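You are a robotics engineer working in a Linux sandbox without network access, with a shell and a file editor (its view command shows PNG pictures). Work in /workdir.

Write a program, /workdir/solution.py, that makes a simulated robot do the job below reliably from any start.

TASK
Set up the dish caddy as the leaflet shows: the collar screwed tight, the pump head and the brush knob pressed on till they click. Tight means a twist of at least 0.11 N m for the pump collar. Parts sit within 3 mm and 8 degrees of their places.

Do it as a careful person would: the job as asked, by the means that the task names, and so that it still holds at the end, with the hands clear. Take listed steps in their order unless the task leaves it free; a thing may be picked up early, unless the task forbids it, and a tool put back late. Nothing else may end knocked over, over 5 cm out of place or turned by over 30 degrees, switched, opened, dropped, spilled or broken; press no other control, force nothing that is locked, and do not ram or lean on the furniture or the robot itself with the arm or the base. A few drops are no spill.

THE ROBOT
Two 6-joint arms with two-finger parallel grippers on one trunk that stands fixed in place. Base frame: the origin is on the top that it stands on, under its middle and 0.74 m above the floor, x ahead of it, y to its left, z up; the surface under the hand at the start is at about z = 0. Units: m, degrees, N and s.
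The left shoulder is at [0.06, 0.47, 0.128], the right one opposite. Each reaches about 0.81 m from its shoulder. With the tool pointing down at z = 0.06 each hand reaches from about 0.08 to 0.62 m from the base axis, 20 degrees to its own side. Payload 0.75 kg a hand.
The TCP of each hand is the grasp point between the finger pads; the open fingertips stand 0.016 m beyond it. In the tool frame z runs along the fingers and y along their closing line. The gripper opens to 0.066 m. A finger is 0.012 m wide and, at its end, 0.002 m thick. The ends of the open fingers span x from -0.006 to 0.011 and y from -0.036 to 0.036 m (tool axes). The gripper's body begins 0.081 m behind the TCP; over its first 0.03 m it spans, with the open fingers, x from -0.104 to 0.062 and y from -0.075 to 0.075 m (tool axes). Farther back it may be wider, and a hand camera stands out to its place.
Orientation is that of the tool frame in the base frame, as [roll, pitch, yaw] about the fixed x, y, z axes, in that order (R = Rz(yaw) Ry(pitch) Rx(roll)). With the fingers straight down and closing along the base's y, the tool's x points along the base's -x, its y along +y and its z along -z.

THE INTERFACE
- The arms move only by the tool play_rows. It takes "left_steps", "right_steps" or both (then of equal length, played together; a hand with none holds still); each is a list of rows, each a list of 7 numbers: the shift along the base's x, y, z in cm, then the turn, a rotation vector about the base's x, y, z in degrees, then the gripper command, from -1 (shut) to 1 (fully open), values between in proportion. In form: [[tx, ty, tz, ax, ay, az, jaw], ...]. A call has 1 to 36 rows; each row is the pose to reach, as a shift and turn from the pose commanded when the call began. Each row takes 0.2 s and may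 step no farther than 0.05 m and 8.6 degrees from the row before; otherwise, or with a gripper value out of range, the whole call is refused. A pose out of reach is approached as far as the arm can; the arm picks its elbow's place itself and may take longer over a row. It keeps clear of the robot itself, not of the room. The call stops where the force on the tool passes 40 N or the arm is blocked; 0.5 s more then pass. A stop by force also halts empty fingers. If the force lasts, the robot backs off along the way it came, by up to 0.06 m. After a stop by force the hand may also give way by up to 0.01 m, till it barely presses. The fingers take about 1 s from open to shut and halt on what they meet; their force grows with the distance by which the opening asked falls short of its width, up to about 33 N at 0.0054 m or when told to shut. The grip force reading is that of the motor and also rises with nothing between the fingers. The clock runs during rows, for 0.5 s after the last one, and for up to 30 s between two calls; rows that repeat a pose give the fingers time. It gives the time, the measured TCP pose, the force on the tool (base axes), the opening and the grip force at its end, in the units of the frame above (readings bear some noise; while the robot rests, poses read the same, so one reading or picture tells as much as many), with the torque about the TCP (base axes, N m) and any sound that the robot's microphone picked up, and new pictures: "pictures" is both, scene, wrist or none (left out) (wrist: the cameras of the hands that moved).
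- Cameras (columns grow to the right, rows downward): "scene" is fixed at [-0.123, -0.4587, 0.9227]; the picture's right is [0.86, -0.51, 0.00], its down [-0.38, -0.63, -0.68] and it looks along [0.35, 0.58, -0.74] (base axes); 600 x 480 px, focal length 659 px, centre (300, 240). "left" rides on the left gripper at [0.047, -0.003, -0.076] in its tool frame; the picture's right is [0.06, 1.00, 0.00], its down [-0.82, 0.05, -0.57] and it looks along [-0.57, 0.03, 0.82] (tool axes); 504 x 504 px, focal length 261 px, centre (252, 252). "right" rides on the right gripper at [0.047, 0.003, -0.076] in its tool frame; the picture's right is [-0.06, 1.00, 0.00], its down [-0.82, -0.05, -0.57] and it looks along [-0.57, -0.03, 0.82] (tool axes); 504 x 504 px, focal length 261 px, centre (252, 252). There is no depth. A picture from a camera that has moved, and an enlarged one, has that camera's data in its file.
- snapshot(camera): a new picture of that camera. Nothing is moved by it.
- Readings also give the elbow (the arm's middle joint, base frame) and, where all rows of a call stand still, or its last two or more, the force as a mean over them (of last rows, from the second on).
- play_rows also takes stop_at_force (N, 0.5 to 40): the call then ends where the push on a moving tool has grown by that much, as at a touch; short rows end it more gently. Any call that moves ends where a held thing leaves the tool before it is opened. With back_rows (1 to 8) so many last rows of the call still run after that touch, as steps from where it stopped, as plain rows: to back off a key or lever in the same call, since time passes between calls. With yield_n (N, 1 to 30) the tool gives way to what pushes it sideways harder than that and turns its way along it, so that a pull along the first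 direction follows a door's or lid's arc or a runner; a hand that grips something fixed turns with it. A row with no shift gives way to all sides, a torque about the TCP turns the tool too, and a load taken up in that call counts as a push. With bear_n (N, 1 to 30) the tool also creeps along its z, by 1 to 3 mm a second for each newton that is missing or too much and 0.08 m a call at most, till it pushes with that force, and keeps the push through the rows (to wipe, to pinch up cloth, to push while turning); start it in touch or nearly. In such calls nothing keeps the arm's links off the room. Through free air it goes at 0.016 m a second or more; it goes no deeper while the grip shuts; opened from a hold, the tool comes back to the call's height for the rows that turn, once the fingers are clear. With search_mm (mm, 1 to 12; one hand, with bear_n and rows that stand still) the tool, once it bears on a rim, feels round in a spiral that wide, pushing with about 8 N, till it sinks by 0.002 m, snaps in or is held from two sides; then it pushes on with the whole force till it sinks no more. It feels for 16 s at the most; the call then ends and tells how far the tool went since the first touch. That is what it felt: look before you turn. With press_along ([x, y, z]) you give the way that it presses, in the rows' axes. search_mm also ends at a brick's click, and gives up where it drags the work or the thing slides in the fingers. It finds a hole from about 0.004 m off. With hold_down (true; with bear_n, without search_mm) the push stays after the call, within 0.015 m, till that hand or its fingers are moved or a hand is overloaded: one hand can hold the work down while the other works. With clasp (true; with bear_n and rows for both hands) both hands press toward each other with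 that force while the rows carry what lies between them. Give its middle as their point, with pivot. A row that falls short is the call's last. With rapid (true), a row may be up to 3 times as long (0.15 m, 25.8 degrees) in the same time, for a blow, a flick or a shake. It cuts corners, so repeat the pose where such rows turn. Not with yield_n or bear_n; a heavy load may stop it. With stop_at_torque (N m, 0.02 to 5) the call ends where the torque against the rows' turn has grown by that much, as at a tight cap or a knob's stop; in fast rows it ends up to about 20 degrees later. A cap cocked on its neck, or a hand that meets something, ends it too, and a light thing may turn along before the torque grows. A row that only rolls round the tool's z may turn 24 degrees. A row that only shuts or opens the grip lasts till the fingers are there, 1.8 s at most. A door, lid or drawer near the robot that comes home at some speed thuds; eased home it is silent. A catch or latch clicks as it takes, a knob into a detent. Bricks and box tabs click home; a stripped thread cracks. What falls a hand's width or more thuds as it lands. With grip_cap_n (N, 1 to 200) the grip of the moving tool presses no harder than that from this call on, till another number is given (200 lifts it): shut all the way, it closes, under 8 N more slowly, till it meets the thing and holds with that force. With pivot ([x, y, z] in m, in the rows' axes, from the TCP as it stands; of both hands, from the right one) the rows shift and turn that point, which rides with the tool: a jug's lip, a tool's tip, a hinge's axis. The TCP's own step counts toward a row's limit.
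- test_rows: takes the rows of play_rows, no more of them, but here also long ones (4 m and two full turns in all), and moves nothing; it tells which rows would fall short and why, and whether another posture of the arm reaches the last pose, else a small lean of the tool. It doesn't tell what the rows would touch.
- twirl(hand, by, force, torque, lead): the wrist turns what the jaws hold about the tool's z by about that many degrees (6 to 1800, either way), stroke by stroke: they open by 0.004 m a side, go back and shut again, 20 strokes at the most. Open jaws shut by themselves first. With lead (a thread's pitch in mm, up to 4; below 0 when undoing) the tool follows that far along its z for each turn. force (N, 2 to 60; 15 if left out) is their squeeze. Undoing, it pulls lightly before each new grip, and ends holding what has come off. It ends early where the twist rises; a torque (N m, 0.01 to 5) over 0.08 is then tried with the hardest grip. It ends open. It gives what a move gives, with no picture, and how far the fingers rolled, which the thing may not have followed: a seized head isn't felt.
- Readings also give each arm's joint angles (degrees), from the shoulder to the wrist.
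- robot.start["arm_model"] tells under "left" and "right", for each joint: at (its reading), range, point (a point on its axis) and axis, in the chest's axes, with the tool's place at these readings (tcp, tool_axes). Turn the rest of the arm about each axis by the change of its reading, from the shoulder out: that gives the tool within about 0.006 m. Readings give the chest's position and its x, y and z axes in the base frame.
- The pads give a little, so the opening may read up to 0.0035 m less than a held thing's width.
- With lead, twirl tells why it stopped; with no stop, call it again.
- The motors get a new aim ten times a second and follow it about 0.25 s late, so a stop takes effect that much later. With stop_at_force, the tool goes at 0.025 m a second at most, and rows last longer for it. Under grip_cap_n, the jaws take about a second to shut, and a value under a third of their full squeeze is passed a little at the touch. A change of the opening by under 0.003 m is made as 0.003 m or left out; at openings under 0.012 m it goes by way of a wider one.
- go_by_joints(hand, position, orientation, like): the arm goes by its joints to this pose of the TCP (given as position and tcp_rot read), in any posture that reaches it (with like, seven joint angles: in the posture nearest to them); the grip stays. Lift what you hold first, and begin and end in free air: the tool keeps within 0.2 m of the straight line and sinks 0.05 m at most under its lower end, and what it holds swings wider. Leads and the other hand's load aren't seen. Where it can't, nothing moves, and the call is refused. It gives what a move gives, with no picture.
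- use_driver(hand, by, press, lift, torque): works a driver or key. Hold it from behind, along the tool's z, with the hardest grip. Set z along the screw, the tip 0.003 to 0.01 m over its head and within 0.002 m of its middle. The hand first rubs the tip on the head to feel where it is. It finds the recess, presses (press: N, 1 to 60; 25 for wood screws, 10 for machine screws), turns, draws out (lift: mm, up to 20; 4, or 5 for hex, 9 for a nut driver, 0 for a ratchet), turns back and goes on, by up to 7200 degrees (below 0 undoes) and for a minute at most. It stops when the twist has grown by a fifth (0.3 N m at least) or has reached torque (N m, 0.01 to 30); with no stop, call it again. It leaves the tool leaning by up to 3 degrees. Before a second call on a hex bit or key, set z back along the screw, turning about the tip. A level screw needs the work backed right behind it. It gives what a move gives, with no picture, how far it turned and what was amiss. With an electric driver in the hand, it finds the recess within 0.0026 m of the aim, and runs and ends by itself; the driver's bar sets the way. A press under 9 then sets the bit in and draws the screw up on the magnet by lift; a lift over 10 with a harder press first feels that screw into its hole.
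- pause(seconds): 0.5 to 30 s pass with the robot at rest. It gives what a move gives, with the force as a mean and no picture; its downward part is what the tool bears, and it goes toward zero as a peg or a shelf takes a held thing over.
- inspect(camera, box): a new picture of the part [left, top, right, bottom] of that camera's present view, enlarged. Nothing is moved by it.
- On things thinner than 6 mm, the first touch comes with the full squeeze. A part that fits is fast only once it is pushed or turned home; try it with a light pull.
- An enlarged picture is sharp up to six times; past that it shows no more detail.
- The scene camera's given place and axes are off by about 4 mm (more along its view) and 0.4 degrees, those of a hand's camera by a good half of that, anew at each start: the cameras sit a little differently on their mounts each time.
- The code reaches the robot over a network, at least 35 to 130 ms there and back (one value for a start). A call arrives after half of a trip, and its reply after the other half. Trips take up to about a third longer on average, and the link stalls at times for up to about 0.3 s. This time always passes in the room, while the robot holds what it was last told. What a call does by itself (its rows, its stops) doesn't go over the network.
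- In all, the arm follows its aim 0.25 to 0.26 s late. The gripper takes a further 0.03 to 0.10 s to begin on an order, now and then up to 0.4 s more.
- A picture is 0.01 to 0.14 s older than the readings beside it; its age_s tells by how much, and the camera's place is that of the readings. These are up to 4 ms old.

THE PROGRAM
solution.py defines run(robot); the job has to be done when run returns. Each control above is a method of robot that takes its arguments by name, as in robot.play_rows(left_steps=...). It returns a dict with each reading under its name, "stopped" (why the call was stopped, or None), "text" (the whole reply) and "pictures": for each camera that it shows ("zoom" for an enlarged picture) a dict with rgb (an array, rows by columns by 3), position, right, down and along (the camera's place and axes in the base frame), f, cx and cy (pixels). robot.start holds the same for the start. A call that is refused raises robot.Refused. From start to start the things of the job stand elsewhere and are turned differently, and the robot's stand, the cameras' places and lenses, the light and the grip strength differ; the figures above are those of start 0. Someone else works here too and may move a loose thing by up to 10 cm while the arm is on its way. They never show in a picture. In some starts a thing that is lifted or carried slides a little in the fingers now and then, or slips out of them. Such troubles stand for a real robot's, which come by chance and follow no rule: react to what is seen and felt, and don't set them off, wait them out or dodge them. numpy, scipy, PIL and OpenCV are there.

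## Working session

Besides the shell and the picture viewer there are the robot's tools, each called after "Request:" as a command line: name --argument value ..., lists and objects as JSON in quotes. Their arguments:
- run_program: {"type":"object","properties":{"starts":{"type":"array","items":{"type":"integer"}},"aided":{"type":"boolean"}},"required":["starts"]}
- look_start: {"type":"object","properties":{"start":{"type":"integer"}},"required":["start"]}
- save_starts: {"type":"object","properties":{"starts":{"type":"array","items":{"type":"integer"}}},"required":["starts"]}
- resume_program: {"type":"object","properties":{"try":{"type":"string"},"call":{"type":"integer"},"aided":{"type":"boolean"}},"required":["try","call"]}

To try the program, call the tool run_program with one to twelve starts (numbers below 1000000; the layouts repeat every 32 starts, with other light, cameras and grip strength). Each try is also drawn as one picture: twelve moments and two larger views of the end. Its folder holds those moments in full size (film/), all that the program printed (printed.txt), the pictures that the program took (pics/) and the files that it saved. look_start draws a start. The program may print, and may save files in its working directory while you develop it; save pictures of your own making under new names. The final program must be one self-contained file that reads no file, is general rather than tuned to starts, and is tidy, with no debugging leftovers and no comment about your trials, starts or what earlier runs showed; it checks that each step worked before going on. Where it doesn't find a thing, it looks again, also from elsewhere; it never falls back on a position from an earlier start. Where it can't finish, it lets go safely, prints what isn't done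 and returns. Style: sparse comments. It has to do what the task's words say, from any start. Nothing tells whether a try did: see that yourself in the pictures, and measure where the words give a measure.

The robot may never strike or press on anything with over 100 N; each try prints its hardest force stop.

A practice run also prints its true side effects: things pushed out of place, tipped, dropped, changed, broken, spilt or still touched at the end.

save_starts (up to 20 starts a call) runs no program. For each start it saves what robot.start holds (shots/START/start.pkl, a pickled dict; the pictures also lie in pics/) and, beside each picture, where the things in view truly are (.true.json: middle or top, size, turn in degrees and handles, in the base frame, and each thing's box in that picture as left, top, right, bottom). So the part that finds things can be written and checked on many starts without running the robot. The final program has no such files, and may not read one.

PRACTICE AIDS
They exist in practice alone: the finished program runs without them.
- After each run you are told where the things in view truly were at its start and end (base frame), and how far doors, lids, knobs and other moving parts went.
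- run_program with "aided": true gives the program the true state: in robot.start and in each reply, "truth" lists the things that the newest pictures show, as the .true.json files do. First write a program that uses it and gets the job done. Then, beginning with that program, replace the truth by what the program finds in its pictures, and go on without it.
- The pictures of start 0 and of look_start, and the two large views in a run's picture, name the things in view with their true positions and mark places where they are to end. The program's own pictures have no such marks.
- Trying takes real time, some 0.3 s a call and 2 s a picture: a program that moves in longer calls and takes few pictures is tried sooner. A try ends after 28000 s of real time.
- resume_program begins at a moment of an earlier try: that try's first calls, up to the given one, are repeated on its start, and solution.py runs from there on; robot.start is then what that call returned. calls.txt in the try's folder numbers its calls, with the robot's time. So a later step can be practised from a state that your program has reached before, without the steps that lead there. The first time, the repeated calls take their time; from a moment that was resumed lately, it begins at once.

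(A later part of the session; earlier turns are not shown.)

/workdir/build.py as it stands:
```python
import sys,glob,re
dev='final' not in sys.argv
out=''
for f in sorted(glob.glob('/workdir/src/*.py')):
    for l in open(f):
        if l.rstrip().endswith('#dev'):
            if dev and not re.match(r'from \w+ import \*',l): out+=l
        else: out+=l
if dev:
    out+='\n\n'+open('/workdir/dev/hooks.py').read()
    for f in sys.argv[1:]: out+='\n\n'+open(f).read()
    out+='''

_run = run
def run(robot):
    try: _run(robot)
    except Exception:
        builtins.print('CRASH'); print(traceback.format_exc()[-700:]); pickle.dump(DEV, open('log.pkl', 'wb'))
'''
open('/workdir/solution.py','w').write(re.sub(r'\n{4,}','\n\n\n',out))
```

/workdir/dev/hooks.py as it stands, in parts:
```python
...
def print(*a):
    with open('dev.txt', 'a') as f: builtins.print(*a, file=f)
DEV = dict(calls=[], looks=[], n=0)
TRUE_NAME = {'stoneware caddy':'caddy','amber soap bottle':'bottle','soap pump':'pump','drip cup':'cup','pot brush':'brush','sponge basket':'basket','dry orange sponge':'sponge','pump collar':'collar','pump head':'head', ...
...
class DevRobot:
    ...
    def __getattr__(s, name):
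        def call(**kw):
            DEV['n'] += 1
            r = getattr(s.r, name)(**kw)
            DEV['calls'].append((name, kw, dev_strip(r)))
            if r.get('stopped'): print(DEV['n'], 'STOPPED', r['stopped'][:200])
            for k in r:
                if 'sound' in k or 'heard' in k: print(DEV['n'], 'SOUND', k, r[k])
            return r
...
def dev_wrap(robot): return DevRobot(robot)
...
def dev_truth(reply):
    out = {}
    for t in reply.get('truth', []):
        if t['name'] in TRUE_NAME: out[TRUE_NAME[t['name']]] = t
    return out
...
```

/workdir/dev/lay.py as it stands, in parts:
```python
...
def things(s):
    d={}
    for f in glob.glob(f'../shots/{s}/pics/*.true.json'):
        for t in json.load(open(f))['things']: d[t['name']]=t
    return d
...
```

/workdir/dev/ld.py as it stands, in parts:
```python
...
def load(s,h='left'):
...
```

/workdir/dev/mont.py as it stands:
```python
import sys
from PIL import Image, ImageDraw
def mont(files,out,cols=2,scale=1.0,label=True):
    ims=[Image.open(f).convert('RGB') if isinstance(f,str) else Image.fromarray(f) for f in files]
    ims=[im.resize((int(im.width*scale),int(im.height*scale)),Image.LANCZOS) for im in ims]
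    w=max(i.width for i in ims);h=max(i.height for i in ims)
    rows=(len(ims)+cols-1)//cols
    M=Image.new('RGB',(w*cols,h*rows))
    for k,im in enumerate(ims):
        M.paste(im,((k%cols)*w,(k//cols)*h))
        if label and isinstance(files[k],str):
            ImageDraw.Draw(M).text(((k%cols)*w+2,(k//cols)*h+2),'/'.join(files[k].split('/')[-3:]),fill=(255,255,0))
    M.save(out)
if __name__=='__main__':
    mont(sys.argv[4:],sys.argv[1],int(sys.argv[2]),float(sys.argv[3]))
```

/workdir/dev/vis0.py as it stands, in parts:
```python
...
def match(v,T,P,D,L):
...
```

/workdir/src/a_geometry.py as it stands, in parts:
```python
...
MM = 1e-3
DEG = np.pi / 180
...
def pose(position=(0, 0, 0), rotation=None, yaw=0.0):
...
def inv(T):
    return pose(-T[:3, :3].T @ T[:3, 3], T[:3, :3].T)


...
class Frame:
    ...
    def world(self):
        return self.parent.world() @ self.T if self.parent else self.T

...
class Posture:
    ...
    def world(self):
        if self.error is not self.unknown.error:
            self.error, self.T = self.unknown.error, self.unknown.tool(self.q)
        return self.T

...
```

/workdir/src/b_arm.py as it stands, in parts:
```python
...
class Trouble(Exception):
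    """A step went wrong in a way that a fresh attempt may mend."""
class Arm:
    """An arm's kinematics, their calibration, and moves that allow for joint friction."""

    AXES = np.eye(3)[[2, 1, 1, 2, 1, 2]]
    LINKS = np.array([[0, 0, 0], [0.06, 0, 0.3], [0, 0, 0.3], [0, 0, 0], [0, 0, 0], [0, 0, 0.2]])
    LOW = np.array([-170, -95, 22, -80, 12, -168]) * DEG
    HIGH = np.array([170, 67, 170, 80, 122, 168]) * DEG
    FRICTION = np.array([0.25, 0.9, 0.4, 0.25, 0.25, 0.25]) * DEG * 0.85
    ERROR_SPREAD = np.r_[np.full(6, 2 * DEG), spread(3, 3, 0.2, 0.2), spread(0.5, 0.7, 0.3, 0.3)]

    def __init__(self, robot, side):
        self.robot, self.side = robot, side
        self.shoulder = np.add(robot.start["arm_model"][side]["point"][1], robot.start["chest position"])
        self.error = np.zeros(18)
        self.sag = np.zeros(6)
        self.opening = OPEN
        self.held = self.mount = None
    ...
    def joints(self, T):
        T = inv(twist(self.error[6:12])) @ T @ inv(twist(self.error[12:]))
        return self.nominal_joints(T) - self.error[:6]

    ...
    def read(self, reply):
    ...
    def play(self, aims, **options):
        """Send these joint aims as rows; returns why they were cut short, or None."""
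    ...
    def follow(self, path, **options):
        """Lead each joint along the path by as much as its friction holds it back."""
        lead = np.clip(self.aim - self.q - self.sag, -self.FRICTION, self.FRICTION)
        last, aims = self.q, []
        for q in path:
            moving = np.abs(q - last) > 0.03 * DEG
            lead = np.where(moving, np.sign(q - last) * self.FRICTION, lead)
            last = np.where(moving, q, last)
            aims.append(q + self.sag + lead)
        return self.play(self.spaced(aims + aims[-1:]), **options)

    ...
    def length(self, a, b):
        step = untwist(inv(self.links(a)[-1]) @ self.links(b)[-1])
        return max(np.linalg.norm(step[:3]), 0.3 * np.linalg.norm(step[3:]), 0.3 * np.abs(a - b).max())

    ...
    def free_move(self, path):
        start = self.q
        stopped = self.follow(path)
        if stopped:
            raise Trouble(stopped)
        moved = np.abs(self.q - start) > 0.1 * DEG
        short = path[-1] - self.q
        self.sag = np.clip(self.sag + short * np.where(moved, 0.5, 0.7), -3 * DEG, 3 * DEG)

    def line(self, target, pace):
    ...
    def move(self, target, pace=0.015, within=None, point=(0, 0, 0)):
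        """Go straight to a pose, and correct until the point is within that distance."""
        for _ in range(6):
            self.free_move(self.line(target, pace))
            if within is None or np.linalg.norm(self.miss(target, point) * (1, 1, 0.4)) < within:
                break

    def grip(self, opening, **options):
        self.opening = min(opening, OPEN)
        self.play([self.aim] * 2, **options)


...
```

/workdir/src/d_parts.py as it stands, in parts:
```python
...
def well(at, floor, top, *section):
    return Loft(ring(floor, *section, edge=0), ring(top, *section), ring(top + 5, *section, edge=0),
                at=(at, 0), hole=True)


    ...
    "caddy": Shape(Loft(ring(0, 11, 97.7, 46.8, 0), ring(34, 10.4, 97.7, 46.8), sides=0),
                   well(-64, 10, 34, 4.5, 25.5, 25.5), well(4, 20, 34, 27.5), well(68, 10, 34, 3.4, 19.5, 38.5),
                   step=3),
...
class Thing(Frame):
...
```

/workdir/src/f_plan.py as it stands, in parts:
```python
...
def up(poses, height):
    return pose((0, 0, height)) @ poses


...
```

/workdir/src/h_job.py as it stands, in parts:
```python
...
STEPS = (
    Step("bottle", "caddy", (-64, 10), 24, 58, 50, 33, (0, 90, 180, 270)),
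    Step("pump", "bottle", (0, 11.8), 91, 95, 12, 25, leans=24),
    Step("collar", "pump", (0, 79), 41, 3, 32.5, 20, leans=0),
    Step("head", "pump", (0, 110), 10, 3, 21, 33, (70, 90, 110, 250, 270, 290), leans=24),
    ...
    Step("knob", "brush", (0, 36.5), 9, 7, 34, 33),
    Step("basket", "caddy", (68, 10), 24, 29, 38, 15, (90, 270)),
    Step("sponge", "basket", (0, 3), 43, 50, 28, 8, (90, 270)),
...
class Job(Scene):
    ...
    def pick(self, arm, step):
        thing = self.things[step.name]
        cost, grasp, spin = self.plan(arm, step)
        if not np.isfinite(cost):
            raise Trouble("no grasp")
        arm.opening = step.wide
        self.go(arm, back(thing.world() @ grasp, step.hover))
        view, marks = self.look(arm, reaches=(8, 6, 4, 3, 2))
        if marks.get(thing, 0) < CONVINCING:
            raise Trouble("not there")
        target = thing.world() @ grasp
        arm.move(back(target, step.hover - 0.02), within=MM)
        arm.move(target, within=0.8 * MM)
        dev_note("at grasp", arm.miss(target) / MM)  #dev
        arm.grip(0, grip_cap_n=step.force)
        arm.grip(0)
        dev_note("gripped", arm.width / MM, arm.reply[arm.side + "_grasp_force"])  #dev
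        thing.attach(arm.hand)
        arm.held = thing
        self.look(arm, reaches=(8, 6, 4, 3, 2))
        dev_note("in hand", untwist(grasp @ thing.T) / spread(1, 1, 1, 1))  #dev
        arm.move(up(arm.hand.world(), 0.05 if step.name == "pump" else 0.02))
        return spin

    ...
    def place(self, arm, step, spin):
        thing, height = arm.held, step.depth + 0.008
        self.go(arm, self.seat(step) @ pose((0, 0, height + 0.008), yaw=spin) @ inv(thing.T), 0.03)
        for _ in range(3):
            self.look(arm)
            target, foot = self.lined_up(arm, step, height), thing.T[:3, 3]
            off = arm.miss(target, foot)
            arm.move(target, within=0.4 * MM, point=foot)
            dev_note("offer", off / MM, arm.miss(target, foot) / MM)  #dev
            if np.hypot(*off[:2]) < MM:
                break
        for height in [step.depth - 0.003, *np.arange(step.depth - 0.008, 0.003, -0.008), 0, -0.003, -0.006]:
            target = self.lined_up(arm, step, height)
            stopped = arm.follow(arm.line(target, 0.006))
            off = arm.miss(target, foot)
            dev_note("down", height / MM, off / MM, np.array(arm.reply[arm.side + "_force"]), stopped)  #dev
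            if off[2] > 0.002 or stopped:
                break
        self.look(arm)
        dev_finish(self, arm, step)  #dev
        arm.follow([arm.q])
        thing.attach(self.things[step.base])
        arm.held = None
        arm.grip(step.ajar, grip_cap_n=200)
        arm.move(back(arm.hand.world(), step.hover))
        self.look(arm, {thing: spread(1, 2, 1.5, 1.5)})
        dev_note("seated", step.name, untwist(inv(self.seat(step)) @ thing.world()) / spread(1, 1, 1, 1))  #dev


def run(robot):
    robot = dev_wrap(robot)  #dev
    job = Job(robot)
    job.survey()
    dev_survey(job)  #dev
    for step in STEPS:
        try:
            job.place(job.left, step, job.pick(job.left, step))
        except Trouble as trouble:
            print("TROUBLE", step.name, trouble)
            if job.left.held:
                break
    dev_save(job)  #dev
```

```bash
cd /workdir; python3 - <<'E'
s=open('src/b_arm.py').read()
s=s.replace("    FRICTION = np.array([0.25, 0.9, 0.4, 0.25, 0.25, 0.25]) * DEG * 0.85\n","    FRICTION = np.array([0.16, 1.0, 0.42, 0.12, 0.19, 0.17]) * DEG\n    BREAKAWAY = np.array([0.06, 0.1, 0.13, 0.1, 0.08, 0.08]) * DEG\n")
i=s.index("        lead = np.clip(self.aim");j=s.index("        return self.play(self.spaced")
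s=s[:i]+'''        behind, aims = self.q, []
        for q in path:
            behind = np.clip(behind, q - self.BREAKAWAY, q + self.BREAKAWAY)
            aims.append(q + self.sag + self.FRICTION * (q - behind) / self.BREAKAWAY)
'''+s[j:]
s=s.replace('''        start = self.q
        stopped = self.follow(path)
        if stopped:
            raise Trouble(stopped)
        moved = np.abs(self.q - start) > 0.1 * DEG
        short = path[-1] - self.q
        self.sag = np.clip(self.sag + short * np.where(moved, 0.5, 0.7), -3 * DEG, 3 * DEG)''','''        far = self.length(self.q, path[-1]) > 0.06
        stopped = self.follow(path)
        if stopped:
            raise Trouble(stopped)
        self.sag = np.clip(self.sag + (path[-1] - self.q) * (0.7 if far else 0.3), -3 * DEG, 3 * DEG)''')
s=s.replace("for _ in range(6):\n            self.free_move","for _ in range(4):\n            self.free_move")
open('src/b_arm.py','w').write(s)
s=open('src/h_job.py').read()
s=s.replace('(-64, 10), 24,','(-64, 6), 28,').replace('(0, 11.8), 91','(0, 13), 90').replace('(0, 79), 41','(0, 86), 34').replace('(68, 10), 24, 29','(68, 6), 28, 32')
s=s.replace("within=0.4 * MM","within=0.6 * MM").replace("within=0.8 * MM","within=MM").replace("within=MM)\n        arm.move(target","within=1.5 * MM)\n        arm.move(target").replace("if off[2] > 0.002 or","if off[2] > 0.003 or")
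open('src/h_job.py','w').write(s)
s=open('src/d_parts.py').read()
s=s.replace("well(-64, 10,","well(-64, 6,").replace("well(68, 10,","well(68, 6,")
open('src/d_parts.py','w').write(s)
E
cat > dev/x_fin.py <<'E'
def brief(r, names):
    tr = dev_truth(r)
    return ' '.join(f"{n}:{tr[n]['centre']},{tr[n]['yaw']},t{tr[n]['tilt']}" for n in names if n in tr)
def extra(r):
    import re
    return ' | '.join(l for l in r['text'].split('\n') if not re.match(r'(left|right|chest|time_s)[_ ]?', l))[:500]
def dev_finish(job, arm, step):
    robot = job.robot
    if step.name == 'collar':
        for k in range(6):
            z, q5 = arm.hand.world()[2, 3], arm.q[5]
            r = robot.twirl(hand='left', by=360, force=15, torque=0.2, lead=3); arm.read(r); arm.aim = arm.q
            print('twirl', extra(r), 'dz %.1f roll %.0f -> %.0f' % ((arm.hand.world()[2, 3] - z) / MM, q5 / DEG, arm.q[5] / DEG), r['left_torque'], r['left_force'], r['left_gripper_width'], r['time_s'])
            arm.opening = r['left_gripper_width']
            s = robot.snapshot(camera='left'); print(brief(s, ['collar', 'caddy', 'pump']))
            if 'twist' in extra(r) and 'stop' in extra(r) and k > 1: break
    if step.name in ('head', 'knob'):
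        T = arm.hand.world()
        for d in (2, 4, 6, 8, 10, 12, 14):
            arm.follow(arm.line(up(T, -d * MM), .006), pictures='wrist')
            print('press', d, (arm.hand.world() - T)[:3, 3] / MM, arm.reply['left_force'], extra(arm.reply), brief(arm.reply, [step.name, step.base]))
E
python3 build.py dev/x_fin.py
```

```text
(no output)
```

Request:
run_program --starts '[2]' --aided true

```text
start 2: the program ran to its end; ended at 657 s after 259 calls; force stops 1, the hardest at 43 N; side effects: none; picture: runs/010_start2/film.png
truly, at the start (base frame, m): stoneware caddy middle [0.377, 0.212, 0.017], turned -77.0 degrees; amber soap bottle middle [0.256, 0.088, 0.052], turned -86.0 degrees; soap pump middle [0.345, 0.384, 0.068], turned -107.0 degrees; drip cup middle [0.125, 0.257, 0.013], turned -50.0 degrees; pot brush middle [0.321, -0.021, 0.023], turned 126.0 degrees; sponge basket middle [0.177, 0.139, 0.023], turned -29.0 degrees; dry orange sponge middle [0.413, 0.041, 0.036], turned 137.0 degrees; pump collar middle [0.373, 0.499, 0.008], turned -93.0 degrees; pump head middle [0.275, 0.179, 0.009], turned 168.0 degrees; brush knob middle [0.34, 0.067, 0.014], turned 47.0 degrees; bean hopper middle [0.265, -0.115, 0.017], turned -90.0 degrees; knurled grind nut middle [0.35, -0.12, 0.005], turned -90.0 degrees; burr shaft middle [0.415, -0.13, 0.052], turned -90.0 degrees; mill case middle [0.365, -0.24, 0.037], turned -90.0 degrees; grounds drawer middle [0.245, -0.242, 0.018], turned 0.0 degrees; wooden pump holder middle [0.345, 0.384, 0.023], turned -107.0 degrees
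truly, at the end (base frame, m): stoneware caddy middle [0.365, 0.209, 0.017], turned -88.0 degrees; amber soap bottle middle [0.278, 0.168, 0.042], turned -89.0 degrees; soap pump middle [0.3, 0.167, 0.045], turned -96.0 degrees; drip cup middle [0.379, 0.207, 0.047], turned -29.0 degrees; pot brush middle [0.38, 0.207, 0.06], turned -145.0 degrees; sponge basket middle [0.398, 0.147, 0.057], turned 107.0 degrees; dry orange sponge middle [0.4, 0.149, 0.073], turned -73.0 degrees; pump collar middle [0.329, 0.165, 0.051], turned -101.0 degrees; pump head middle [0.216, 0.186, 0.009], turned 174.0 degrees; brush knob middle [0.38, 0.207, 0.087], turned -160.0 degrees; dish caddy leaflet middle [0.566, 0.299, 0.133], turned -90.0 degrees; wooden pump holder middle [0.345, 0.384, 0.023], turned -108.0 degrees; mill crank middle [0.255, -0.377, 0.019], turned -90.0 degrees; shaft bridge middle [0.325, -0.37, 0.008], turned -90.0 degrees; burr ring middle [0.405, -0.365, 0.012], turned -90.0 degrees; burr shaft middle [0.415, -0.13, 0.052], turned -90.0 degrees
```

```bash
cd /workdir; d=$(ls -d runs/* | tail -1); echo $d; tail -n +12 $d/dev.txt | grep -v " look \|in hand\|gripped\|at grasp" | cut -c1-520
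```

```text
runs/010_start2
plan bottle [  0.4 270.    0.    0. ]
34 offer [-0.6  0.7  9.1] [0.1 0.3 0.8]
35 down 25.0 [0.1 0.2 0.9] [ 1.2 -0.3  5.8]
36 down 20.0 [-0.2  0.2 -0.1] [ 2.  -0.5  5.5]
37 down 12.0 [-0.   0.   0.2] [1.5 0.  5.5]
38 down 4.0 [-0.8  0.4  0.2] [ 2.4 -0.4  5.9]
39 down 0.0 [-0.2  0.5  1.2] [-3.8  3.3  1.2]
40 down -3.0 [-0.1 -0.1  2.6] [ 5.3 -3.3 15.9]
41 down -6.0 [ 0.2 -0.4  5.5] [ 1.2 -0.3 18. ]
46 seated bottle [ 0.4  0.4 -0.5  0.1  0.1 89.9]
plan pump [  3.2 345.  315.    0. ]
60 offer [-0.3 -0.3  3.4] [ 1.1  0.2 -0.6]
61 down 87.0 [-0.   0.6 -0.9] [ 6.1 -3.6  5.6]
62 down 82.0 [-0.1 -0.1 -1.6] [-3.6  2.4  0.6]
63 down 74.0 [-0.3  0.1 -0.6] [ 5.9 -3.6  5.7]
64 down 66.0 [-0.6  0.6  0. ] [ 0.1 -0.9  4.6]
65 down 58.0 [-0.7  0.9 -1.5] [ 4.3 -1.6  5.1]
66 down 50.0 [-1.1 -0.6 -0.2] [1.8 0.4 4.4]
67 down 42.0 [-1.6 -0.1  0.2] [ 0.  -1.3  5.1]
68 down 34.0 [-1.8  0.5 -0.3] [ 1.4 -1.   6.8]
69 down 26.0 [-1.9  0.7 -0.4] [ 0.8 -1.9  5.5]
70 down 18.0 [-1.8  0.2 -0.3] [ 1.7 -1.2  5.6]
71 down 10.0 [-1.1  0.9 -0.4] [ 0.  -1.9  5.5]
72 down 0.0 [-1.2 -0.3  0.4] [ 1.2 -1.1 10. ]
73 down -3.0 [-0.5 -0.6  3.2] [ 4.  -3.4 18.4]
78 seated pump [ -0.7  -0.2   2.7  -0.2  -0.6 -30.2]
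plan collar [ 2.8 15.  15.   0. ]
92 offer [0.6 0.1 6.8] [ 0.1 -0.1 -0.5]
93 down 31.0 [-0.6  0.3 -0.3] [ 1.3 -0.2  6.1]
94 down 26.0 [-0.4 -0.  -0.1] [ 1.  -1.3  5.5]
95 down 18.0 [-0.6  0.3  0. ] [ 1.5 -1.6  5.8]
96 down 10.0 [-0.   0.   0.2] [ 0.  -0.4  6.7]
97 down 0.0 [0.1 0.3 1.1] [ 3.3 -1.9 10. ]
98 down -3.0 [-0.5  0.7  0. ] [ 1.7 -1.2  7. ]
99 down -6.0 [0.1 0.4 2.6] [ 1.5 -0.8 13.9]
twirl fingers rolled: 360.0 | strokes: 3 dz -4.1 roll -29 -> 150 [0.09, 0.25, 0.04] [-0.2, 1.6, 2.1] 0.066 260.6
collar:[0.362, 0.274, 0.11],-103.0,t0 caddy:[0.377, 0.212, 0.017],-77.0,t0 pump:[0.362, 0.273, 0.079],-124.0,t0
103 STOPPED the twist at the wrist rose to the torque asked for
twirl fingers rolled: 5.0 | strokes: 2 | stopped: the twist at the wrist rose to the torque asked for dz -7.7 roll 150 -> 106 [0.16, 0.18, -0.08] [0.9, -0.6, 1.3] 0.0659 315.4
collar:[0.363, 0.275, 0.109],-122.0,t0 caddy:[0.377, 0.212, 0.017],-78.0,t0 pump:[0.363, 0.275, 0.079],-123.0,t0
105 STOPPED the twist at the wrist rose to the torque asked for
twirl fingers rolled: 41.0 | strokes: 4 | stopped: the twist at the wrist rose to the torque asked for dz -13.2 roll 106 -> 77 [0.11, 0.12, -0.04] [0.9, -1.3, 0.8] 0.066 385.5
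collar:[0.363, 0.273, 0.109],-147.0,t0 caddy:[0.365, 0.209, 0.017],-88.0,t0 pump:[0.362, 0.273, 0.079],-135.0,t0
110 seated collar [   5.2   -8.3  -23.6    0.8    2.  -109.7]
plan head [  2.8 110.  110.   -6. ]
111 STOPPED stopped in row 24 (left hand): the force on the tool passed its limit at 43 N (the readings are from after the stop); the commanded pose is now the measured one
TROUBLE head stopped in row 24 (left hand): the force on the tool passed its limit at 43 N (the readings are from after the stop); the commanded pose is now the measured one
plan cup [  4.3 285.   30.   -6. ]
126 offer [-1.1  0.4  0.5] [ 0.1 -0.5 -1.1]
128 offer [-0.4  0.1 -0.1] [ 0.  -0.2  0.2]
129 down 11.0 [-0.6 -0.3  3. ] [-1.7  0.  10.7]
134 seated cup [ -0.3  -0.7  13.8   0.2  -0.2 102.5]
plan brush [  4.4 255.  300.    0. ]
152 offer [ 0.3  1.4 11.1] [ 0.1 -0.4  0.4]
157 offer [ 0.2 -0.5  0.2] [ 0.  -0.3  0.5]
158 down 20.0 [-0.5  0.1  1.2] [ 2.  -1.6  5.3]
159 down 15.0 [-0.   1.3  1.6] [ 0.2 -1.9  5.7]
160 down 7.0 [-0.   1.3  1.3] [ 2.1 -0.2  5.6]
161 down 0.0 [-0.8  1.4  1.4] [ 2.  -0.7  5.3]
162 down -3.0 [-1.1  1.3  1.8] [-8.9  8.6  2.6]
163 down -6.0 [0.1 0.4 4.6] [ 4.7 -3.4 15.4]
168 seated brush [ 0.4  2.5 -0.5  0.5  0.  44.9]
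plan knob [  3.6 195.  270.  -12. ]
184 offer [2.8 3.2 7.8] [-1.2  1.  -1. ]
186 offer [-1.5  2.2 -1.2] [ 0.3 -0.3 -0.3]
188 offer [ 0.3 -0.3  0.1] [ 0.4 -0.3  0.2]
189 down 6.0 [-0.2  0.3  0.3] [ 0.9 -1.9  5.2]
190 down 0.0 [-0.3  0.4  1.1] [1.2 0.2 7.1]
191 down -3.0 [0.1 0.2 4. ] [-12.1   8.5   4.9]
press 2 [-0.  -0.1 -0.3] [1.5, -1.4, 11.5] stops so far: 1, the hardest at 43 N knob:[0.378, 0.209, 0.088],-161.0,t0 brush:[0.378, 0.209, 0.06],-145.0,t0
press 4 [-0.  -0.2 -0.3] [3.4, -2.5, 14.0] stops so far: 1, the hardest at 43 N knob:[0.378, 0.209, 0.088],-161.0,t0 brush:[0.378, 0.209, 0.06],-145.0,t0
press 6 [ 0.3 -0.5 -0.5] [4.3, -3.0, 18.1] stops so far: 1, the hardest at 43 N knob:[0.378, 0.209, 0.088],-161.0,t0 brush:[0.379, 0.209, 0.06],-145.0,t0
196 SOUND heard snap
press 8 [ 0.3 -0.3 -1.4] [7.8, -6.2, 21.1] heard: snap | stops so far: 1, the hardest at 43 N knob:[0.379, 0.209, 0.087],-160.0,t1 brush:[0.379, 0.208, 0.06],-145.0,t1
press 10 [ 0.4 -0.6 -1.4] [2.3, -1.0, 19.1] stops so far: 1, the hardest at 43 N knob:[0.379, 0.208, 0.087],-160.0,t1 brush:[0.379, 0.208, 0.06],-145.0,t1
press 12 [ 0.6 -0.8 -1.6] [9.1, -5.4, 22.5] stops so far: 1, the hardest at 43 N knob:[0.379, 0.208, 0.087],-160.0,t1 brush:[0.379, 0.208, 0.059],-145.0,t1
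press 14 [ 1.3 -1.1 -1.7] [0.5, -0.5, 21.3] stops so far: 1, the hardest at 43 N knob:[0.38, 0.207, 0.087],-160.0,t0 brush:[0.38, 0.207, 0.059],-145.0,t0
203 seated knob [-2.3 -3.1  1.8 -0.5  1.1 76.4]
plan basket [  5.9  90.   90.  -18. ]
219 offer [-1.6  1.   5.9] [-0.6  0.1 -1.8]
221 offer [-0.9 -0.5 -1.6] [ 0.4  0.1 -0.8]
226 offer [-0.4 -0.1 -1. ] [-0.4  0.4 -0.3]
227 down 25.0 [-0.7 -0.9  4.8] [ 6.2 -4.3 12. ]
232 seated basket [ 0.9  0.3 28.7  1.1 -1.  -1.1]
plan sponge [ 3.1 90.  90.   0. ]
248 offer [ 0.7  2.7 11.1] [ 0.2 -0.   0.8]
251 offer [-0.1 -0.4  0.7] [ 0.4  0.2 -0.1]
252 down 40.0 [-0.  -0.   1.5] [-3.5  3.7  0.7]
253 down 35.0 [-0.2  0.9  1.7] [ 3.4 -3.1  5. ]
254 down 27.0 [-0.5  0.8  3.6] [ 0.7 -2.3  6.3]
259 seated sponge [-0.9  1.8 29.5  1.6 -1.6 -0.4]
cpu 34 calls 259 time 656.5
```

```bash
cd /workdir; python3 - <<'E'
s=open('dev/hooks.py').read()
s=s.replace("""            DEV['n'] += 1
""","""            if DEV_JOB: DEV['states'][DEV['n']] = dev_state(DEV_JOB[0])
            DEV['n'] += 1
""").replace("DEV = dict(calls=[], looks=[], n=0)","DEV = dict(calls=[], looks=[], n=0, states={})\nDEV_JOB = []")
s+='''
def dev_state(job):
    def pn(t): return None if t.parent is None else getattr(t.parent, 'name', 'hand')
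    arms = [dict(error=a.error, sag=a.sag, aim=a.aim, opening=a.opening, mount=a.mount, res=a.hand.T, held=a.held and a.held.name) for a in job.arms]
    return dict(arms=arms, things={n: (t.T, pn(t)) for n, t in job.things.items()}, extra={k: getattr(job, k) for k in ('done',) if hasattr(job, k)}, fix=[f.T for f in job.fixtures])
def dev_restore(robot):
    import base64
    start, st, n = pickle.loads(base64.b64decode(RESUME))
    robot = dev_wrap(robot); now = robot.start; robot.start = {**start, **now}; DEV['n'] = n
    job = Job(robot); DEV_JOB.append(job)
    job.things = {n: Thing(n, T) for n, (T, p) in st['things'].items()}
    for n, (T, p) in st['things'].items(): job.things[n].parent = job.things.get(p)
    for k, v in st['extra'].items(): setattr(job, k, v)
    for f, T in zip(job.fixtures, st['fix']): f.T = T
    for a, d in zip(job.arms, st['arms']):
        a.error, a.sag, a.aim, a.opening, a.mount, a.hand.T = (d[k] for k in ('error', 'sag', 'aim', 'opening', 'mount', 'res'))
        a.held = job.things.get(d['held']); a.read(robot.start)
    return job
def brief(r, names):
    tr = dev_truth(r)
    return ' '.join(f"{n}:{np.array(tr[n]['centre']) * 1e3},{tr[n]['yaw']:.0f},t{tr[n]['tilt']}" for n in names if n in tr)
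'''
open('dev/hooks.py','w').write(s)
s=open('src/h_job.py').read()
s=s.replace("    job = Job(robot)\n","    job = Job(robot)\n    DEV_JOB.append(job)  #dev\n")
open('src/h_job.py','w').write(s)
s=open('build.py').read()
s=s.replace("    for f in sys.argv[1:]: out+='\\n\\n'+open(f).read()\n","""    for f in sys.argv[1:]:
        if ':' in f:
            import pickle,base64
            run,n=f.split(':');L=pickle.load(open(f'/workdir/runs/{run}/log.pkl','rb'))
            out+='\\nRESUME = %r\\n'%base64.b64encode(pickle.dumps((L['calls'][0][2],L['states'][int(n)],int(n))))
        else: out+='\\n\\n'+open(f).read()
""")
open('build.py','w').write(s)
E
cat > dev/x_fin.py <<'E'
def dev_finish(job, arm, step):
    robot = job.robot
    if step.name == 'collar':
        axis = arm.held.world(); axis = pose(axis[:3, 3])
        for stroke in range(3):
            T0 = arm.hand.world(); z0 = T0[2, 3]; a = 0
            while arm.q[5] < 150 * DEG:
                path = [arm.joints(up(axis @ pose(yaw=-(a + d) * DEG) @ inv(axis) @ T0, -(1.5 + (a + d) / 120) * MM) @ inv(arm.hand.T)) for d in range(3, 16, 3)]
                a += 15
                arm.follow(path, **({'pictures': 'wrist'} if a % 60 == 0 else {})); r = arm.reply
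                print(DEV['n'], a, 'lag %.2f tz %.2f dz %.1f Fz %.0f' % ((path[-1][5] - arm.q[5]) / DEG, r['left_torque'][2], (arm.hand.world()[2, 3] - z0) / MM, r['left_force'][2]), r.get('heard', ''), brief(r, ['collar', 'caddy']) if a % 60 == 0 or abs(r['left_torque'][2]) > .1 else '')
                if abs(r['left_torque'][2]) > .15: DEV['hi'] = DEV.get('hi', 0) + 1
                if DEV.get('hi', 0) > 3: raise SystemError('done')
            arm.follow([arm.q]); arm.grip(step.ajar)
            T = arm.hand.world(); n = int((arm.q[5] / DEG + 150) / 6)
            arm.free_move([arm.joints(axis @ pose(yaw=6 * d * DEG) @ inv(axis) @ T @ inv(arm.hand.T)) for d in range(1, n)])
            arm.grip(0); arm.grip(0)
E
python3 build.py dev/x_fin.py
```

```text
(no output)
```

Request:
run_program --starts '[2]' --aided true

```text
start 2: the program ran to its end; ended at 595 s after 305 calls; force stops 0; side effects: none; picture: runs/011_start2/film.png
truly, at the start (base frame, m): stoneware caddy middle [0.377, 0.212, 0.017], turned -77.0 degrees; amber soap bottle middle [0.256, 0.088, 0.052], turned -86.0 degrees; soap pump middle [0.345, 0.384, 0.068], turned -107.0 degrees; drip cup middle [0.125, 0.257, 0.013], turned -50.0 degrees; pot brush middle [0.321, -0.021, 0.023], turned 126.0 degrees; sponge basket middle [0.177, 0.139, 0.023], turned -29.0 degrees; dry orange sponge middle [0.413, 0.041, 0.036], turned 137.0 degrees; pump collar middle [0.373, 0.499, 0.008], turned -93.0 degrees; pump head middle [0.275, 0.179, 0.009], turned 168.0 degrees; brush knob middle [0.34, 0.067, 0.014], turned 47.0 degrees; bean hopper middle [0.265, -0.115, 0.017], turned -90.0 degrees; knurled grind nut middle [0.35, -0.12, 0.005], turned -90.0 degrees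; burr shaft middle [0.415, -0.13, 0.052], turned -90.0 degrees; mill case middle [0.365, -0.24, 0.037], turned -90.0 degrees; grounds drawer middle [0.245, -0.242, 0.018], turned 0.0 degrees; wooden pump holder middle [0.345, 0.384, 0.023], turned -107.0 degrees
truly, at the end (base frame, m): stoneware caddy middle [0.377, 0.212, 0.017], turned -77.0 degrees; amber soap bottle middle [0.362, 0.274, 0.058], turned -77.0 degrees; soap pump middle [0.363, 0.274, 0.079], turned -92.0 degrees; drip cup middle [0.378, 0.208, 0.033], turned -28.0 degrees; pot brush middle [0.378, 0.207, 0.046], turned -161.0 degrees; sponge basket middle [0.394, 0.145, 0.029], turned 103.0 degrees; dry orange sponge middle [0.394, 0.146, 0.045], turned -76.0 degrees; pump collar middle [0.362, 0.274, 0.11], turned 118.0 degrees; pump head middle [0.275, 0.179, 0.009], turned 168.0 degrees; brush knob middle [0.34, 0.067, 0.014], turned 47.0 degrees; dish caddy leaflet middle [0.566, 0.299, 0.133], turned -90.0 degrees; wooden pump holder middle [0.346, 0.385, 0.023], turned -107.0 degrees; burr shaft middle [0.415, -0.13, 0.052], turned -90.0 degrees; knurled grind nut middle [0.35, -0.12, 0.005], turned -90.0 degrees; bean hopper middle [0.265, -0.115, 0.017], turned -90.0 degrees; mill crank middle [0.255, -0.377, 0.019], turned -90.0 degrees
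```

```bash
cd /workdir; d=$(ls -d runs/* | tail -1); echo $d; sed -n '/plan collar/,$p' $d/dev.txt | grep -v " look \|in hand\|gripped\|at grasp" | cut -c1-150 | head -60
```

```text
runs/011_start2
plan collar [ 2.8 15.  15.   0. ]
95 offer [ 1.4 -0.7  6.9] [ 0.3 -0.2 -0.2]
97 offer [ 0.4 -0.2 -0. ] [ 0.1 -0.4 -0.1]
98 down 31.0 [-0.7  0.   0. ] [ 0.5 -0.5  6.3]
99 down 26.0 [-0.9  0.2 -0.3] [-0.2 -0.4  5.3]
100 down 18.0 [-1.2  0.3  1. ] [ 0.8 -1.3  6.2]
101 down 10.0 [-1.7  0.8  0.9] [ 0.5 -0.8  6. ]
102 down 0.0 [0.3 0.  6. ] [ 2.2 -1.4 16.3]
104 15 lag -0.07 tz 0.01 dz -2.4 Fz 4  
105 30 lag -0.20 tz 0.06 dz -2.1 Fz -4  
106 45 lag -0.71 tz 0.03 dz -2.2 Fz -4  
107 60 lag -0.56 tz 0.00 dz -1.7 Fz -4  collar:[361. 275. 121.],-163,t8 caddy:[377. 212.  17.],-77,t0
108 75 lag -1.01 tz 0.04 dz -2.0 Fz -3  
109 90 lag -0.72 tz 0.07 dz -1.9 Fz -2  
110 105 lag -0.66 tz 0.02 dz -2.3 Fz -1  
111 120 lag -0.47 tz 0.07 dz -1.9 Fz -4  collar:[362. 276. 121.],137,t9 caddy:[377. 212.  17.],-77,t0
112 135 lag -0.14 tz 0.04 dz -1.5 Fz -1  
113 150 lag -0.15 tz 0.05 dz -0.6 Fz -6  
114 165 lag 0.03 tz 0.03 dz -0.3 Fz -4  
115 180 lag 0.14 tz 0.06 dz 0.1 Fz -1  collar:[361. 275. 123.],77,t9 caddy:[377. 212.  17.],-77,t0
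116 195 lag 0.40 tz 0.05 dz 0.1 Fz 0  
123 15 lag 1.09 tz 0.10 dz -0.0 Fz 2  
124 30 lag 0.56 tz 0.07 dz -0.2 Fz 1  
125 45 lag 0.88 tz 0.07 dz -0.3 Fz 3  
126 60 lag 0.58 tz 0.00 dz -0.3 Fz 0  collar:[363. 273. 112.],-5,t1 caddy:[377. 212.  17.],-77,t0
127 75 lag -0.03 tz 0.01 dz -0.3 Fz 4  
128 90 lag -0.24 tz 0.04 dz -0.4 Fz 2  
129 105 lag -0.42 tz 0.00 dz -0.6 Fz 5  
130 120 lag -0.36 tz 0.07 dz -0.7 Fz 0  collar:[363. 273. 112.],-67,t1 caddy:[377. 212.  17.],-77,t0
131 135 lag -0.36 tz 0.01 dz -1.0 Fz 1  
132 150 lag -1.03 tz 0.07 dz -1.5 Fz -1  
133 165 lag -0.91 tz 0.05 dz -2.0 Fz 0  
134 180 lag -0.55 tz 0.04 dz -2.2 Fz -1  collar:[363. 274. 111.],-126,t0 caddy:[377. 212.  17.],-77,t0
135 195 lag -0.55 tz 0.12 dz -1.7 Fz 1  collar:[362. 275. 111.],-141,t0 caddy:[377. 212.  17.],-77,t0
136 210 lag -0.93 tz 0.05 dz -2.3 Fz 0  
137 225 lag -0.75 tz 0.10 dz -2.5 Fz 1  
138 240 lag -0.88 tz 0.11 dz -2.4 Fz 0  collar:[363. 275. 111.],174,t1 caddy:[377. 212.  17.],-77,t0
139 255 lag -0.38 tz 0.10 dz -2.3 Fz 1  
140 270 lag -0.05 tz 0.11 dz -3.1 Fz 0  collar:[363. 275. 110.],145,t0 caddy:[377. 212.  17.],-77,t0
141 285 lag 0.19 tz 0.08 dz -2.8 Fz 1  
142 300 lag 0.11 tz 0.06 dz -2.7 Fz 0  collar:[363. 275. 110.],114,t1 caddy:[377. 212.  17.],-77,t0
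149 15 lag -0.11 tz 0.03 dz 0.2 Fz 2  
150 30 lag 0.35 tz 0.07 dz 0.4 Fz -0  
151 45 lag 0.14 tz 0.02 dz -0.2 Fz 3  
152 60 lag -0.04 tz 0.03 dz 0.3 Fz 1  collar:[365. 274. 110.],118,t1 caddy:[377. 212.  17.],-77,t0
153 75 lag -0.05 tz 0.02 dz -0.2 Fz 2  
154 90 lag -0.09 tz 0.01 dz -0.3 Fz 4  
155 105 lag -0.01 tz 0.02 dz -0.1 Fz 1  
156 120 lag -0.56 tz -0.03 dz -0.3 Fz 5  collar:[364. 273. 110.],118,t1 caddy:[377. 212.  17.],-77,t0
157 135 lag -0.71 tz -0.01 dz -0.4 Fz 3  
158 150 lag -0.69 tz 0.05 dz -0.3 Fz -1  
159 165 lag -0.92 tz 0.06 dz -0.6 Fz -0  
160 180 lag -1.50 tz 0.04 dz -0.6 Fz -1  collar:[363. 274. 110.],118,t0 caddy:[377. 212.  17.],-77,t0
161 195 lag -1.23 tz 0.06 dz -0.7 Fz -0  
162 210 lag -1.21 tz 0.09 dz -0.8 Fz 0  
163 225 lag -1.02 tz 0.14 dz -0.9 Fz 0  collar:[363. 274. 110.],118,t0 caddy:[377. 212.  17.],-77,t0
164 240 lag -0.90 tz 0.10 dz -0.8 Fz 0  collar:[362. 274. 110.],118,t0 caddy:[377. 212.  17.],-77,t0
165 255 lag -0.78 tz 0.08 dz -0.9 Fz 1  
166 270 lag -0.49 tz 0.10 dz -0.9 Fz 0  
167 285 lag -0.24 tz 0.08 dz -0.9 Fz 1  
```

```bash
cd /workdir; sed -n '/^167 285/,$p' runs/011_start2/dev.txt | grep -v "in hand\|gripped\|at grasp" | cut -c1-170 | head -70
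```

```text
167 285 lag -0.24 tz 0.08 dz -0.9 Fz 1  
168 300 lag -0.32 tz 0.08 dz -1.1 Fz 2  collar:[362. 274. 110.],117,t0 caddy:[377. 212.  17.],-77,t0
178 look caddy:0.84 holder:0.74 head:0.80 collar:0.14 bottle:0.62 pump:0.17 [ 0.1 -0.2  0.  -0.1 -0.1  0. ] 
178 seated collar [ -1.6   7.1  11.7   8.6  -1.9 112.8]
plan head [ inf  70.  70. -24.]
TROUBLE head no grasp
plan cup [  4.3 285.   30.    0. ]
181 look cup:0.83 basket:0.65 [ 0.   0.   0.7 -0.1 -0.1  0. ] 
187 look cup:0.75 basket:0.61 [-0.1 -0.   0.8  0.  -0.1  0. ] 
190 look caddy:0.72 head:0.60 cup:0.72 bottle:0.50 [-0.  -0.  -0.  -0.3  0.1 -0. ] held err [-0.5 -0.7  0.2] tilt 0.8/1
194 offer [1.3 2.2 0.2] [-0.3  0.1 -1.9]
195 look caddy:0.72 head:0.58 cup:0.73 bottle:0.78 [-0.1 -0.  -0.  -0.2  0.3 -0. ] held err [ 0.  -0.6  0.5] tilt 0.5/0
196 offer [-0.1 -0.7 -1.5] [ 0.  -0.5 -1. ]
197 down 11.0 [-0.1  0.1  1.2] [ 2.3 -1.   5.6]
198 down 6.0 [ 0.  -0.8  1.5] [ 1.7 -2.5  5.2]
199 down 0.0 [-0.6 -0.3  1.4] [ 2.4 -2.3  5.5]
200 down -3.0 [-0.2 -0.8  3.3] [-7.8  4.4  3.1]
201 look caddy:0.62 head:0.75 cup:0.67 bottle:0.86 [ 0.1 -0.1 -0.2 -0.3  0.3  0. ] held err [-0.4 -0.5  0.2] tilt 0.4/0
205 look caddy:0.81 head:0.64 cup:0.78 bottle:0.57 pump:0.05 [ 0.1  0.   0.2 -0.2  0.1  0. ] 
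205 seated cup [  0.5  -0.5  -0.1  -0.6  -0.2 105. ]
plan brush [  4.4 255.  285.    0. ]
207 look sponge:0.96 brush:0.81 [ 0.1 -0.1  0.6 -0.   0.   0. ] 
216 look brush:0.75 [-0.  0.  0.  0. -0.  0.] 
219 look caddy:0.84 head:0.72 collar:0.07 cup:0.77 brush:0.64 bottle:0.52 pump:0.19 [ 0.1  0.  -0.2 -0.   0.1  0. ] held err [-0.  -0.2  0.2] tilt 1.7/1
220 offer [ 1.4  1.1 12.3] [-0.1 -0.4  0.2]
221 look caddy:0.78 head:0.66 cup:0.73 brush:0.60 bottle:0.53 pump:0.18 [-0.   0.   0.1 -0.1  0.1 -0. ] held err [-0.2 -0.4 -0.4] tilt 0.7/1
225 offer [ 0.1 -0.5 -0.4] [ 0.8 -1.   0.5]
226 down 20.0 [-0.5 -0.5  0.1] [0.5 0.  4.4]
227 down 15.0 [ 0.  -0.7  1.1] [ 1.7 -2.4  6. ]
228 down 7.0 [-0.2 -0.6  1.1] [ 2.3 -1.4  4.8]
229 down 0.0 [-0.5 -0.3  1.6] [ 1.1 -0.5  5.4]
230 down -3.0 [ 0.  -0.3  2.5] [ 3.2 -2.3 12. ]
231 down -6.0 [ 0.7 -0.6  5.1] [ 5.8 -3.5 18.1]
232 look caddy:0.70 head:0.67 cup:0.72 brush:0.68 bottle:0.75 [ 0.1  0.  -0.1 -0.2  0.   0. ] held err [ 0.1 -0.8 -1. ] tilt 0.7/0
236 look caddy:0.83 head:0.73 collar:0.10 cup:0.75 brush:0.80 bottle:0.63 pump:0.19 [-0.  -0.   0.1 -0.1  0.1  0. ] 
236 seated brush [ 0.  -0.5  0.2  0.6 -0.3 30. ]
plan knob [  3.9 210.  270.  -18. ]
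239 look head:0.72 knob:0.38 sponge:0.85 [-0.3  0.2  0.4  0.   0.   0. ] 
TROUBLE knob not there
plan basket [ 3.9 90.  90.   0. ]
241 look head:0.66 basket:0.73 [ 0.1 -0.  -0.4 -0.   0.  -0. ] 
247 look head:0.66 basket:0.74 [ 0.1 -0.1  0.1 -0.   0.  -0. ] 
251 look caddy:0.86 cup:0.72 knob:0.52 basket:0.72 sponge:0.67 brush:0.80 [-0.1  0.   0.  -0.  -0.   0. ] held err [ 0.8 -0.2  0.1] tilt 1.1/1
253 offer [1.3 1.6 4. ] [ 0.2 -0.1  0.3]
254 look caddy:0.76 cup:0.68 knob:0.82 basket:0.71 sponge:0.69 brush:0.82 [-0.1  0.2  0.1 -0.1  0.   0. ] held err [ 1.3 -0.2  0.4] tilt 0.3/1
258 offer [ 0.5 -0.4  0.3] [0.8 0.1 1.4]
259 down 25.0 [-0.3  0.3 -0.3] [ 2.3 -1.6  5.6]
260 down 20.0 [-0.5  0.1 -0.2] [ 1.7 -1.8  4.5]
261 down 12.0 [-0.5 -0.  -0.4] [ 2.3 -2.1  5.1]
262 down 4.0 [-0.8  0.4 -1. ] [ 2.9 -2.1  4.2]
263 down 0.0 [-0.8  0.4  0.1] [-5.   4.7  3.8]
264 down -3.0 [-0.2 -0.   2.7] [ 0.6 -0.3 11.6]
265 down -6.0 [ 0.3 -0.7  5.4] [ 3.4 -3.8 17.5]
266 look caddy:0.79 cup:0.54 knob:0.73 basket:0.75 sponge:0.91 brush:0.84 [-0.   0.1 -0.2 -0.  -0.  -0. ] held err [1.  0.9 0.2] tilt 0.4/0
270 look caddy:0.85 cup:0.74 knob:0.86 basket:0.77 sponge:0.68 brush:0.83 [ 0.  -0.   0.4  0.   0.   0. ] 
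270 seated basket [ 1.1 -0.   0.1 -0.5 -0.7 -0. ]
plan sponge [ 3.1 90.  90.   0. ]
273 look knob:0.74 basket:0.76 sponge:0.93 [-0.4 -0.2  0.1  0.1  0.2  0. ] 
281 look knob:0.77 sponge:0.18 [-0.  -0.   0.3 -0.  -0.  -0. ] 
285 look caddy:0.84 cup:0.70 knob:0.83 basket:0.71 sponge:0.37 brush:0.75 bottle:0.55 [-0.1 -0.   0.3 -0.1  0.1 -0. ] held err [1.4 0.  0.5] tilt 1.9/2
289 offer [ 2.7  0.1 10.4] [-0.5  0.2  0.2]
290 look caddy:0.85 cup:0.63 knob:0.86 basket:0.70 sponge:0.35 brush:0.77 bottle:0.69 [ 0.  -0.   0.1 -0.   0.1 -0. ] held err [ 0.9 -0.5  0.8] tilt 1.3/1
293 offer [-0.6 -0.1  0.7] [-0.1 -0.1  0.3]
294 down 40.0 [-0.6  1.1 -0.3] [ 2.5 -2.   5.4]
295 down 35.0 [-1.1  1.3 -0.4] [ 2.3 -1.6  4.5]
296 down 27.0 [-1.2  1.3 -1. ] [ 2.2 -1.9  5.8]
297 down 19.0 [-1.3  1.6 -1. ] [ 1.9 -1.5  5.8]
298 down 11.0 [-1.4  1.4 -1.1] [ 2.8 -1.3  4.9]
299 down 0.0 [-1.4  0.5  0.4] [0.3 0.3 7.9]
300 down -3.0 [ 0.2 -0.8  3.4] [-4.5  6.1  5.7]
```

```bash
cd /workdir; ls runs/011_start2/pics | grep png | tr '\n' ' ' | cut -c1-900; python3 dev/mont.py tmp/a.png 4 0.85 $(ls runs/011_start2/pics/*_left.png | sed -n '22,33p')
```

```text
000_left.png 000_right.png 000_scene.png 004_left.png 006_left.png 007_left.png 009_left.png 012_left.png 014_left.png 017_left.png 019_left.png 022_left.png 026_left.png 031_left.png 034_left.png 041_left.png 045_left.png 051_left.png 061_left.png 066_left.png 069_left.png 076_left.png 080_left.png 098_left.png 103_left.png 105_left.png 111_left.png 115_left.png 118_left.png 126_left.png 130_left.png 135_left.png 139_left.png 152_left.png 157_left.png 161_left.png 166_left.png 170_left.png 182_left.png 186_left.png 191_left.png 195_left.png 200_left.png 211_left.png 214_left.png 221_left.png 224_left.png 229_left.png 236_left.png 240_left.png 242_left.png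 252_left.png 255_left.png 258_left.png 269_left.png 273_left.png 277_left.png 279_left.png 285_left.png 290_left.png 293_left.png 305_left.png 309_left.png 313_left.png 321_left.png 326_left.png 331_left.png 342_left.png 346_left.png 
```

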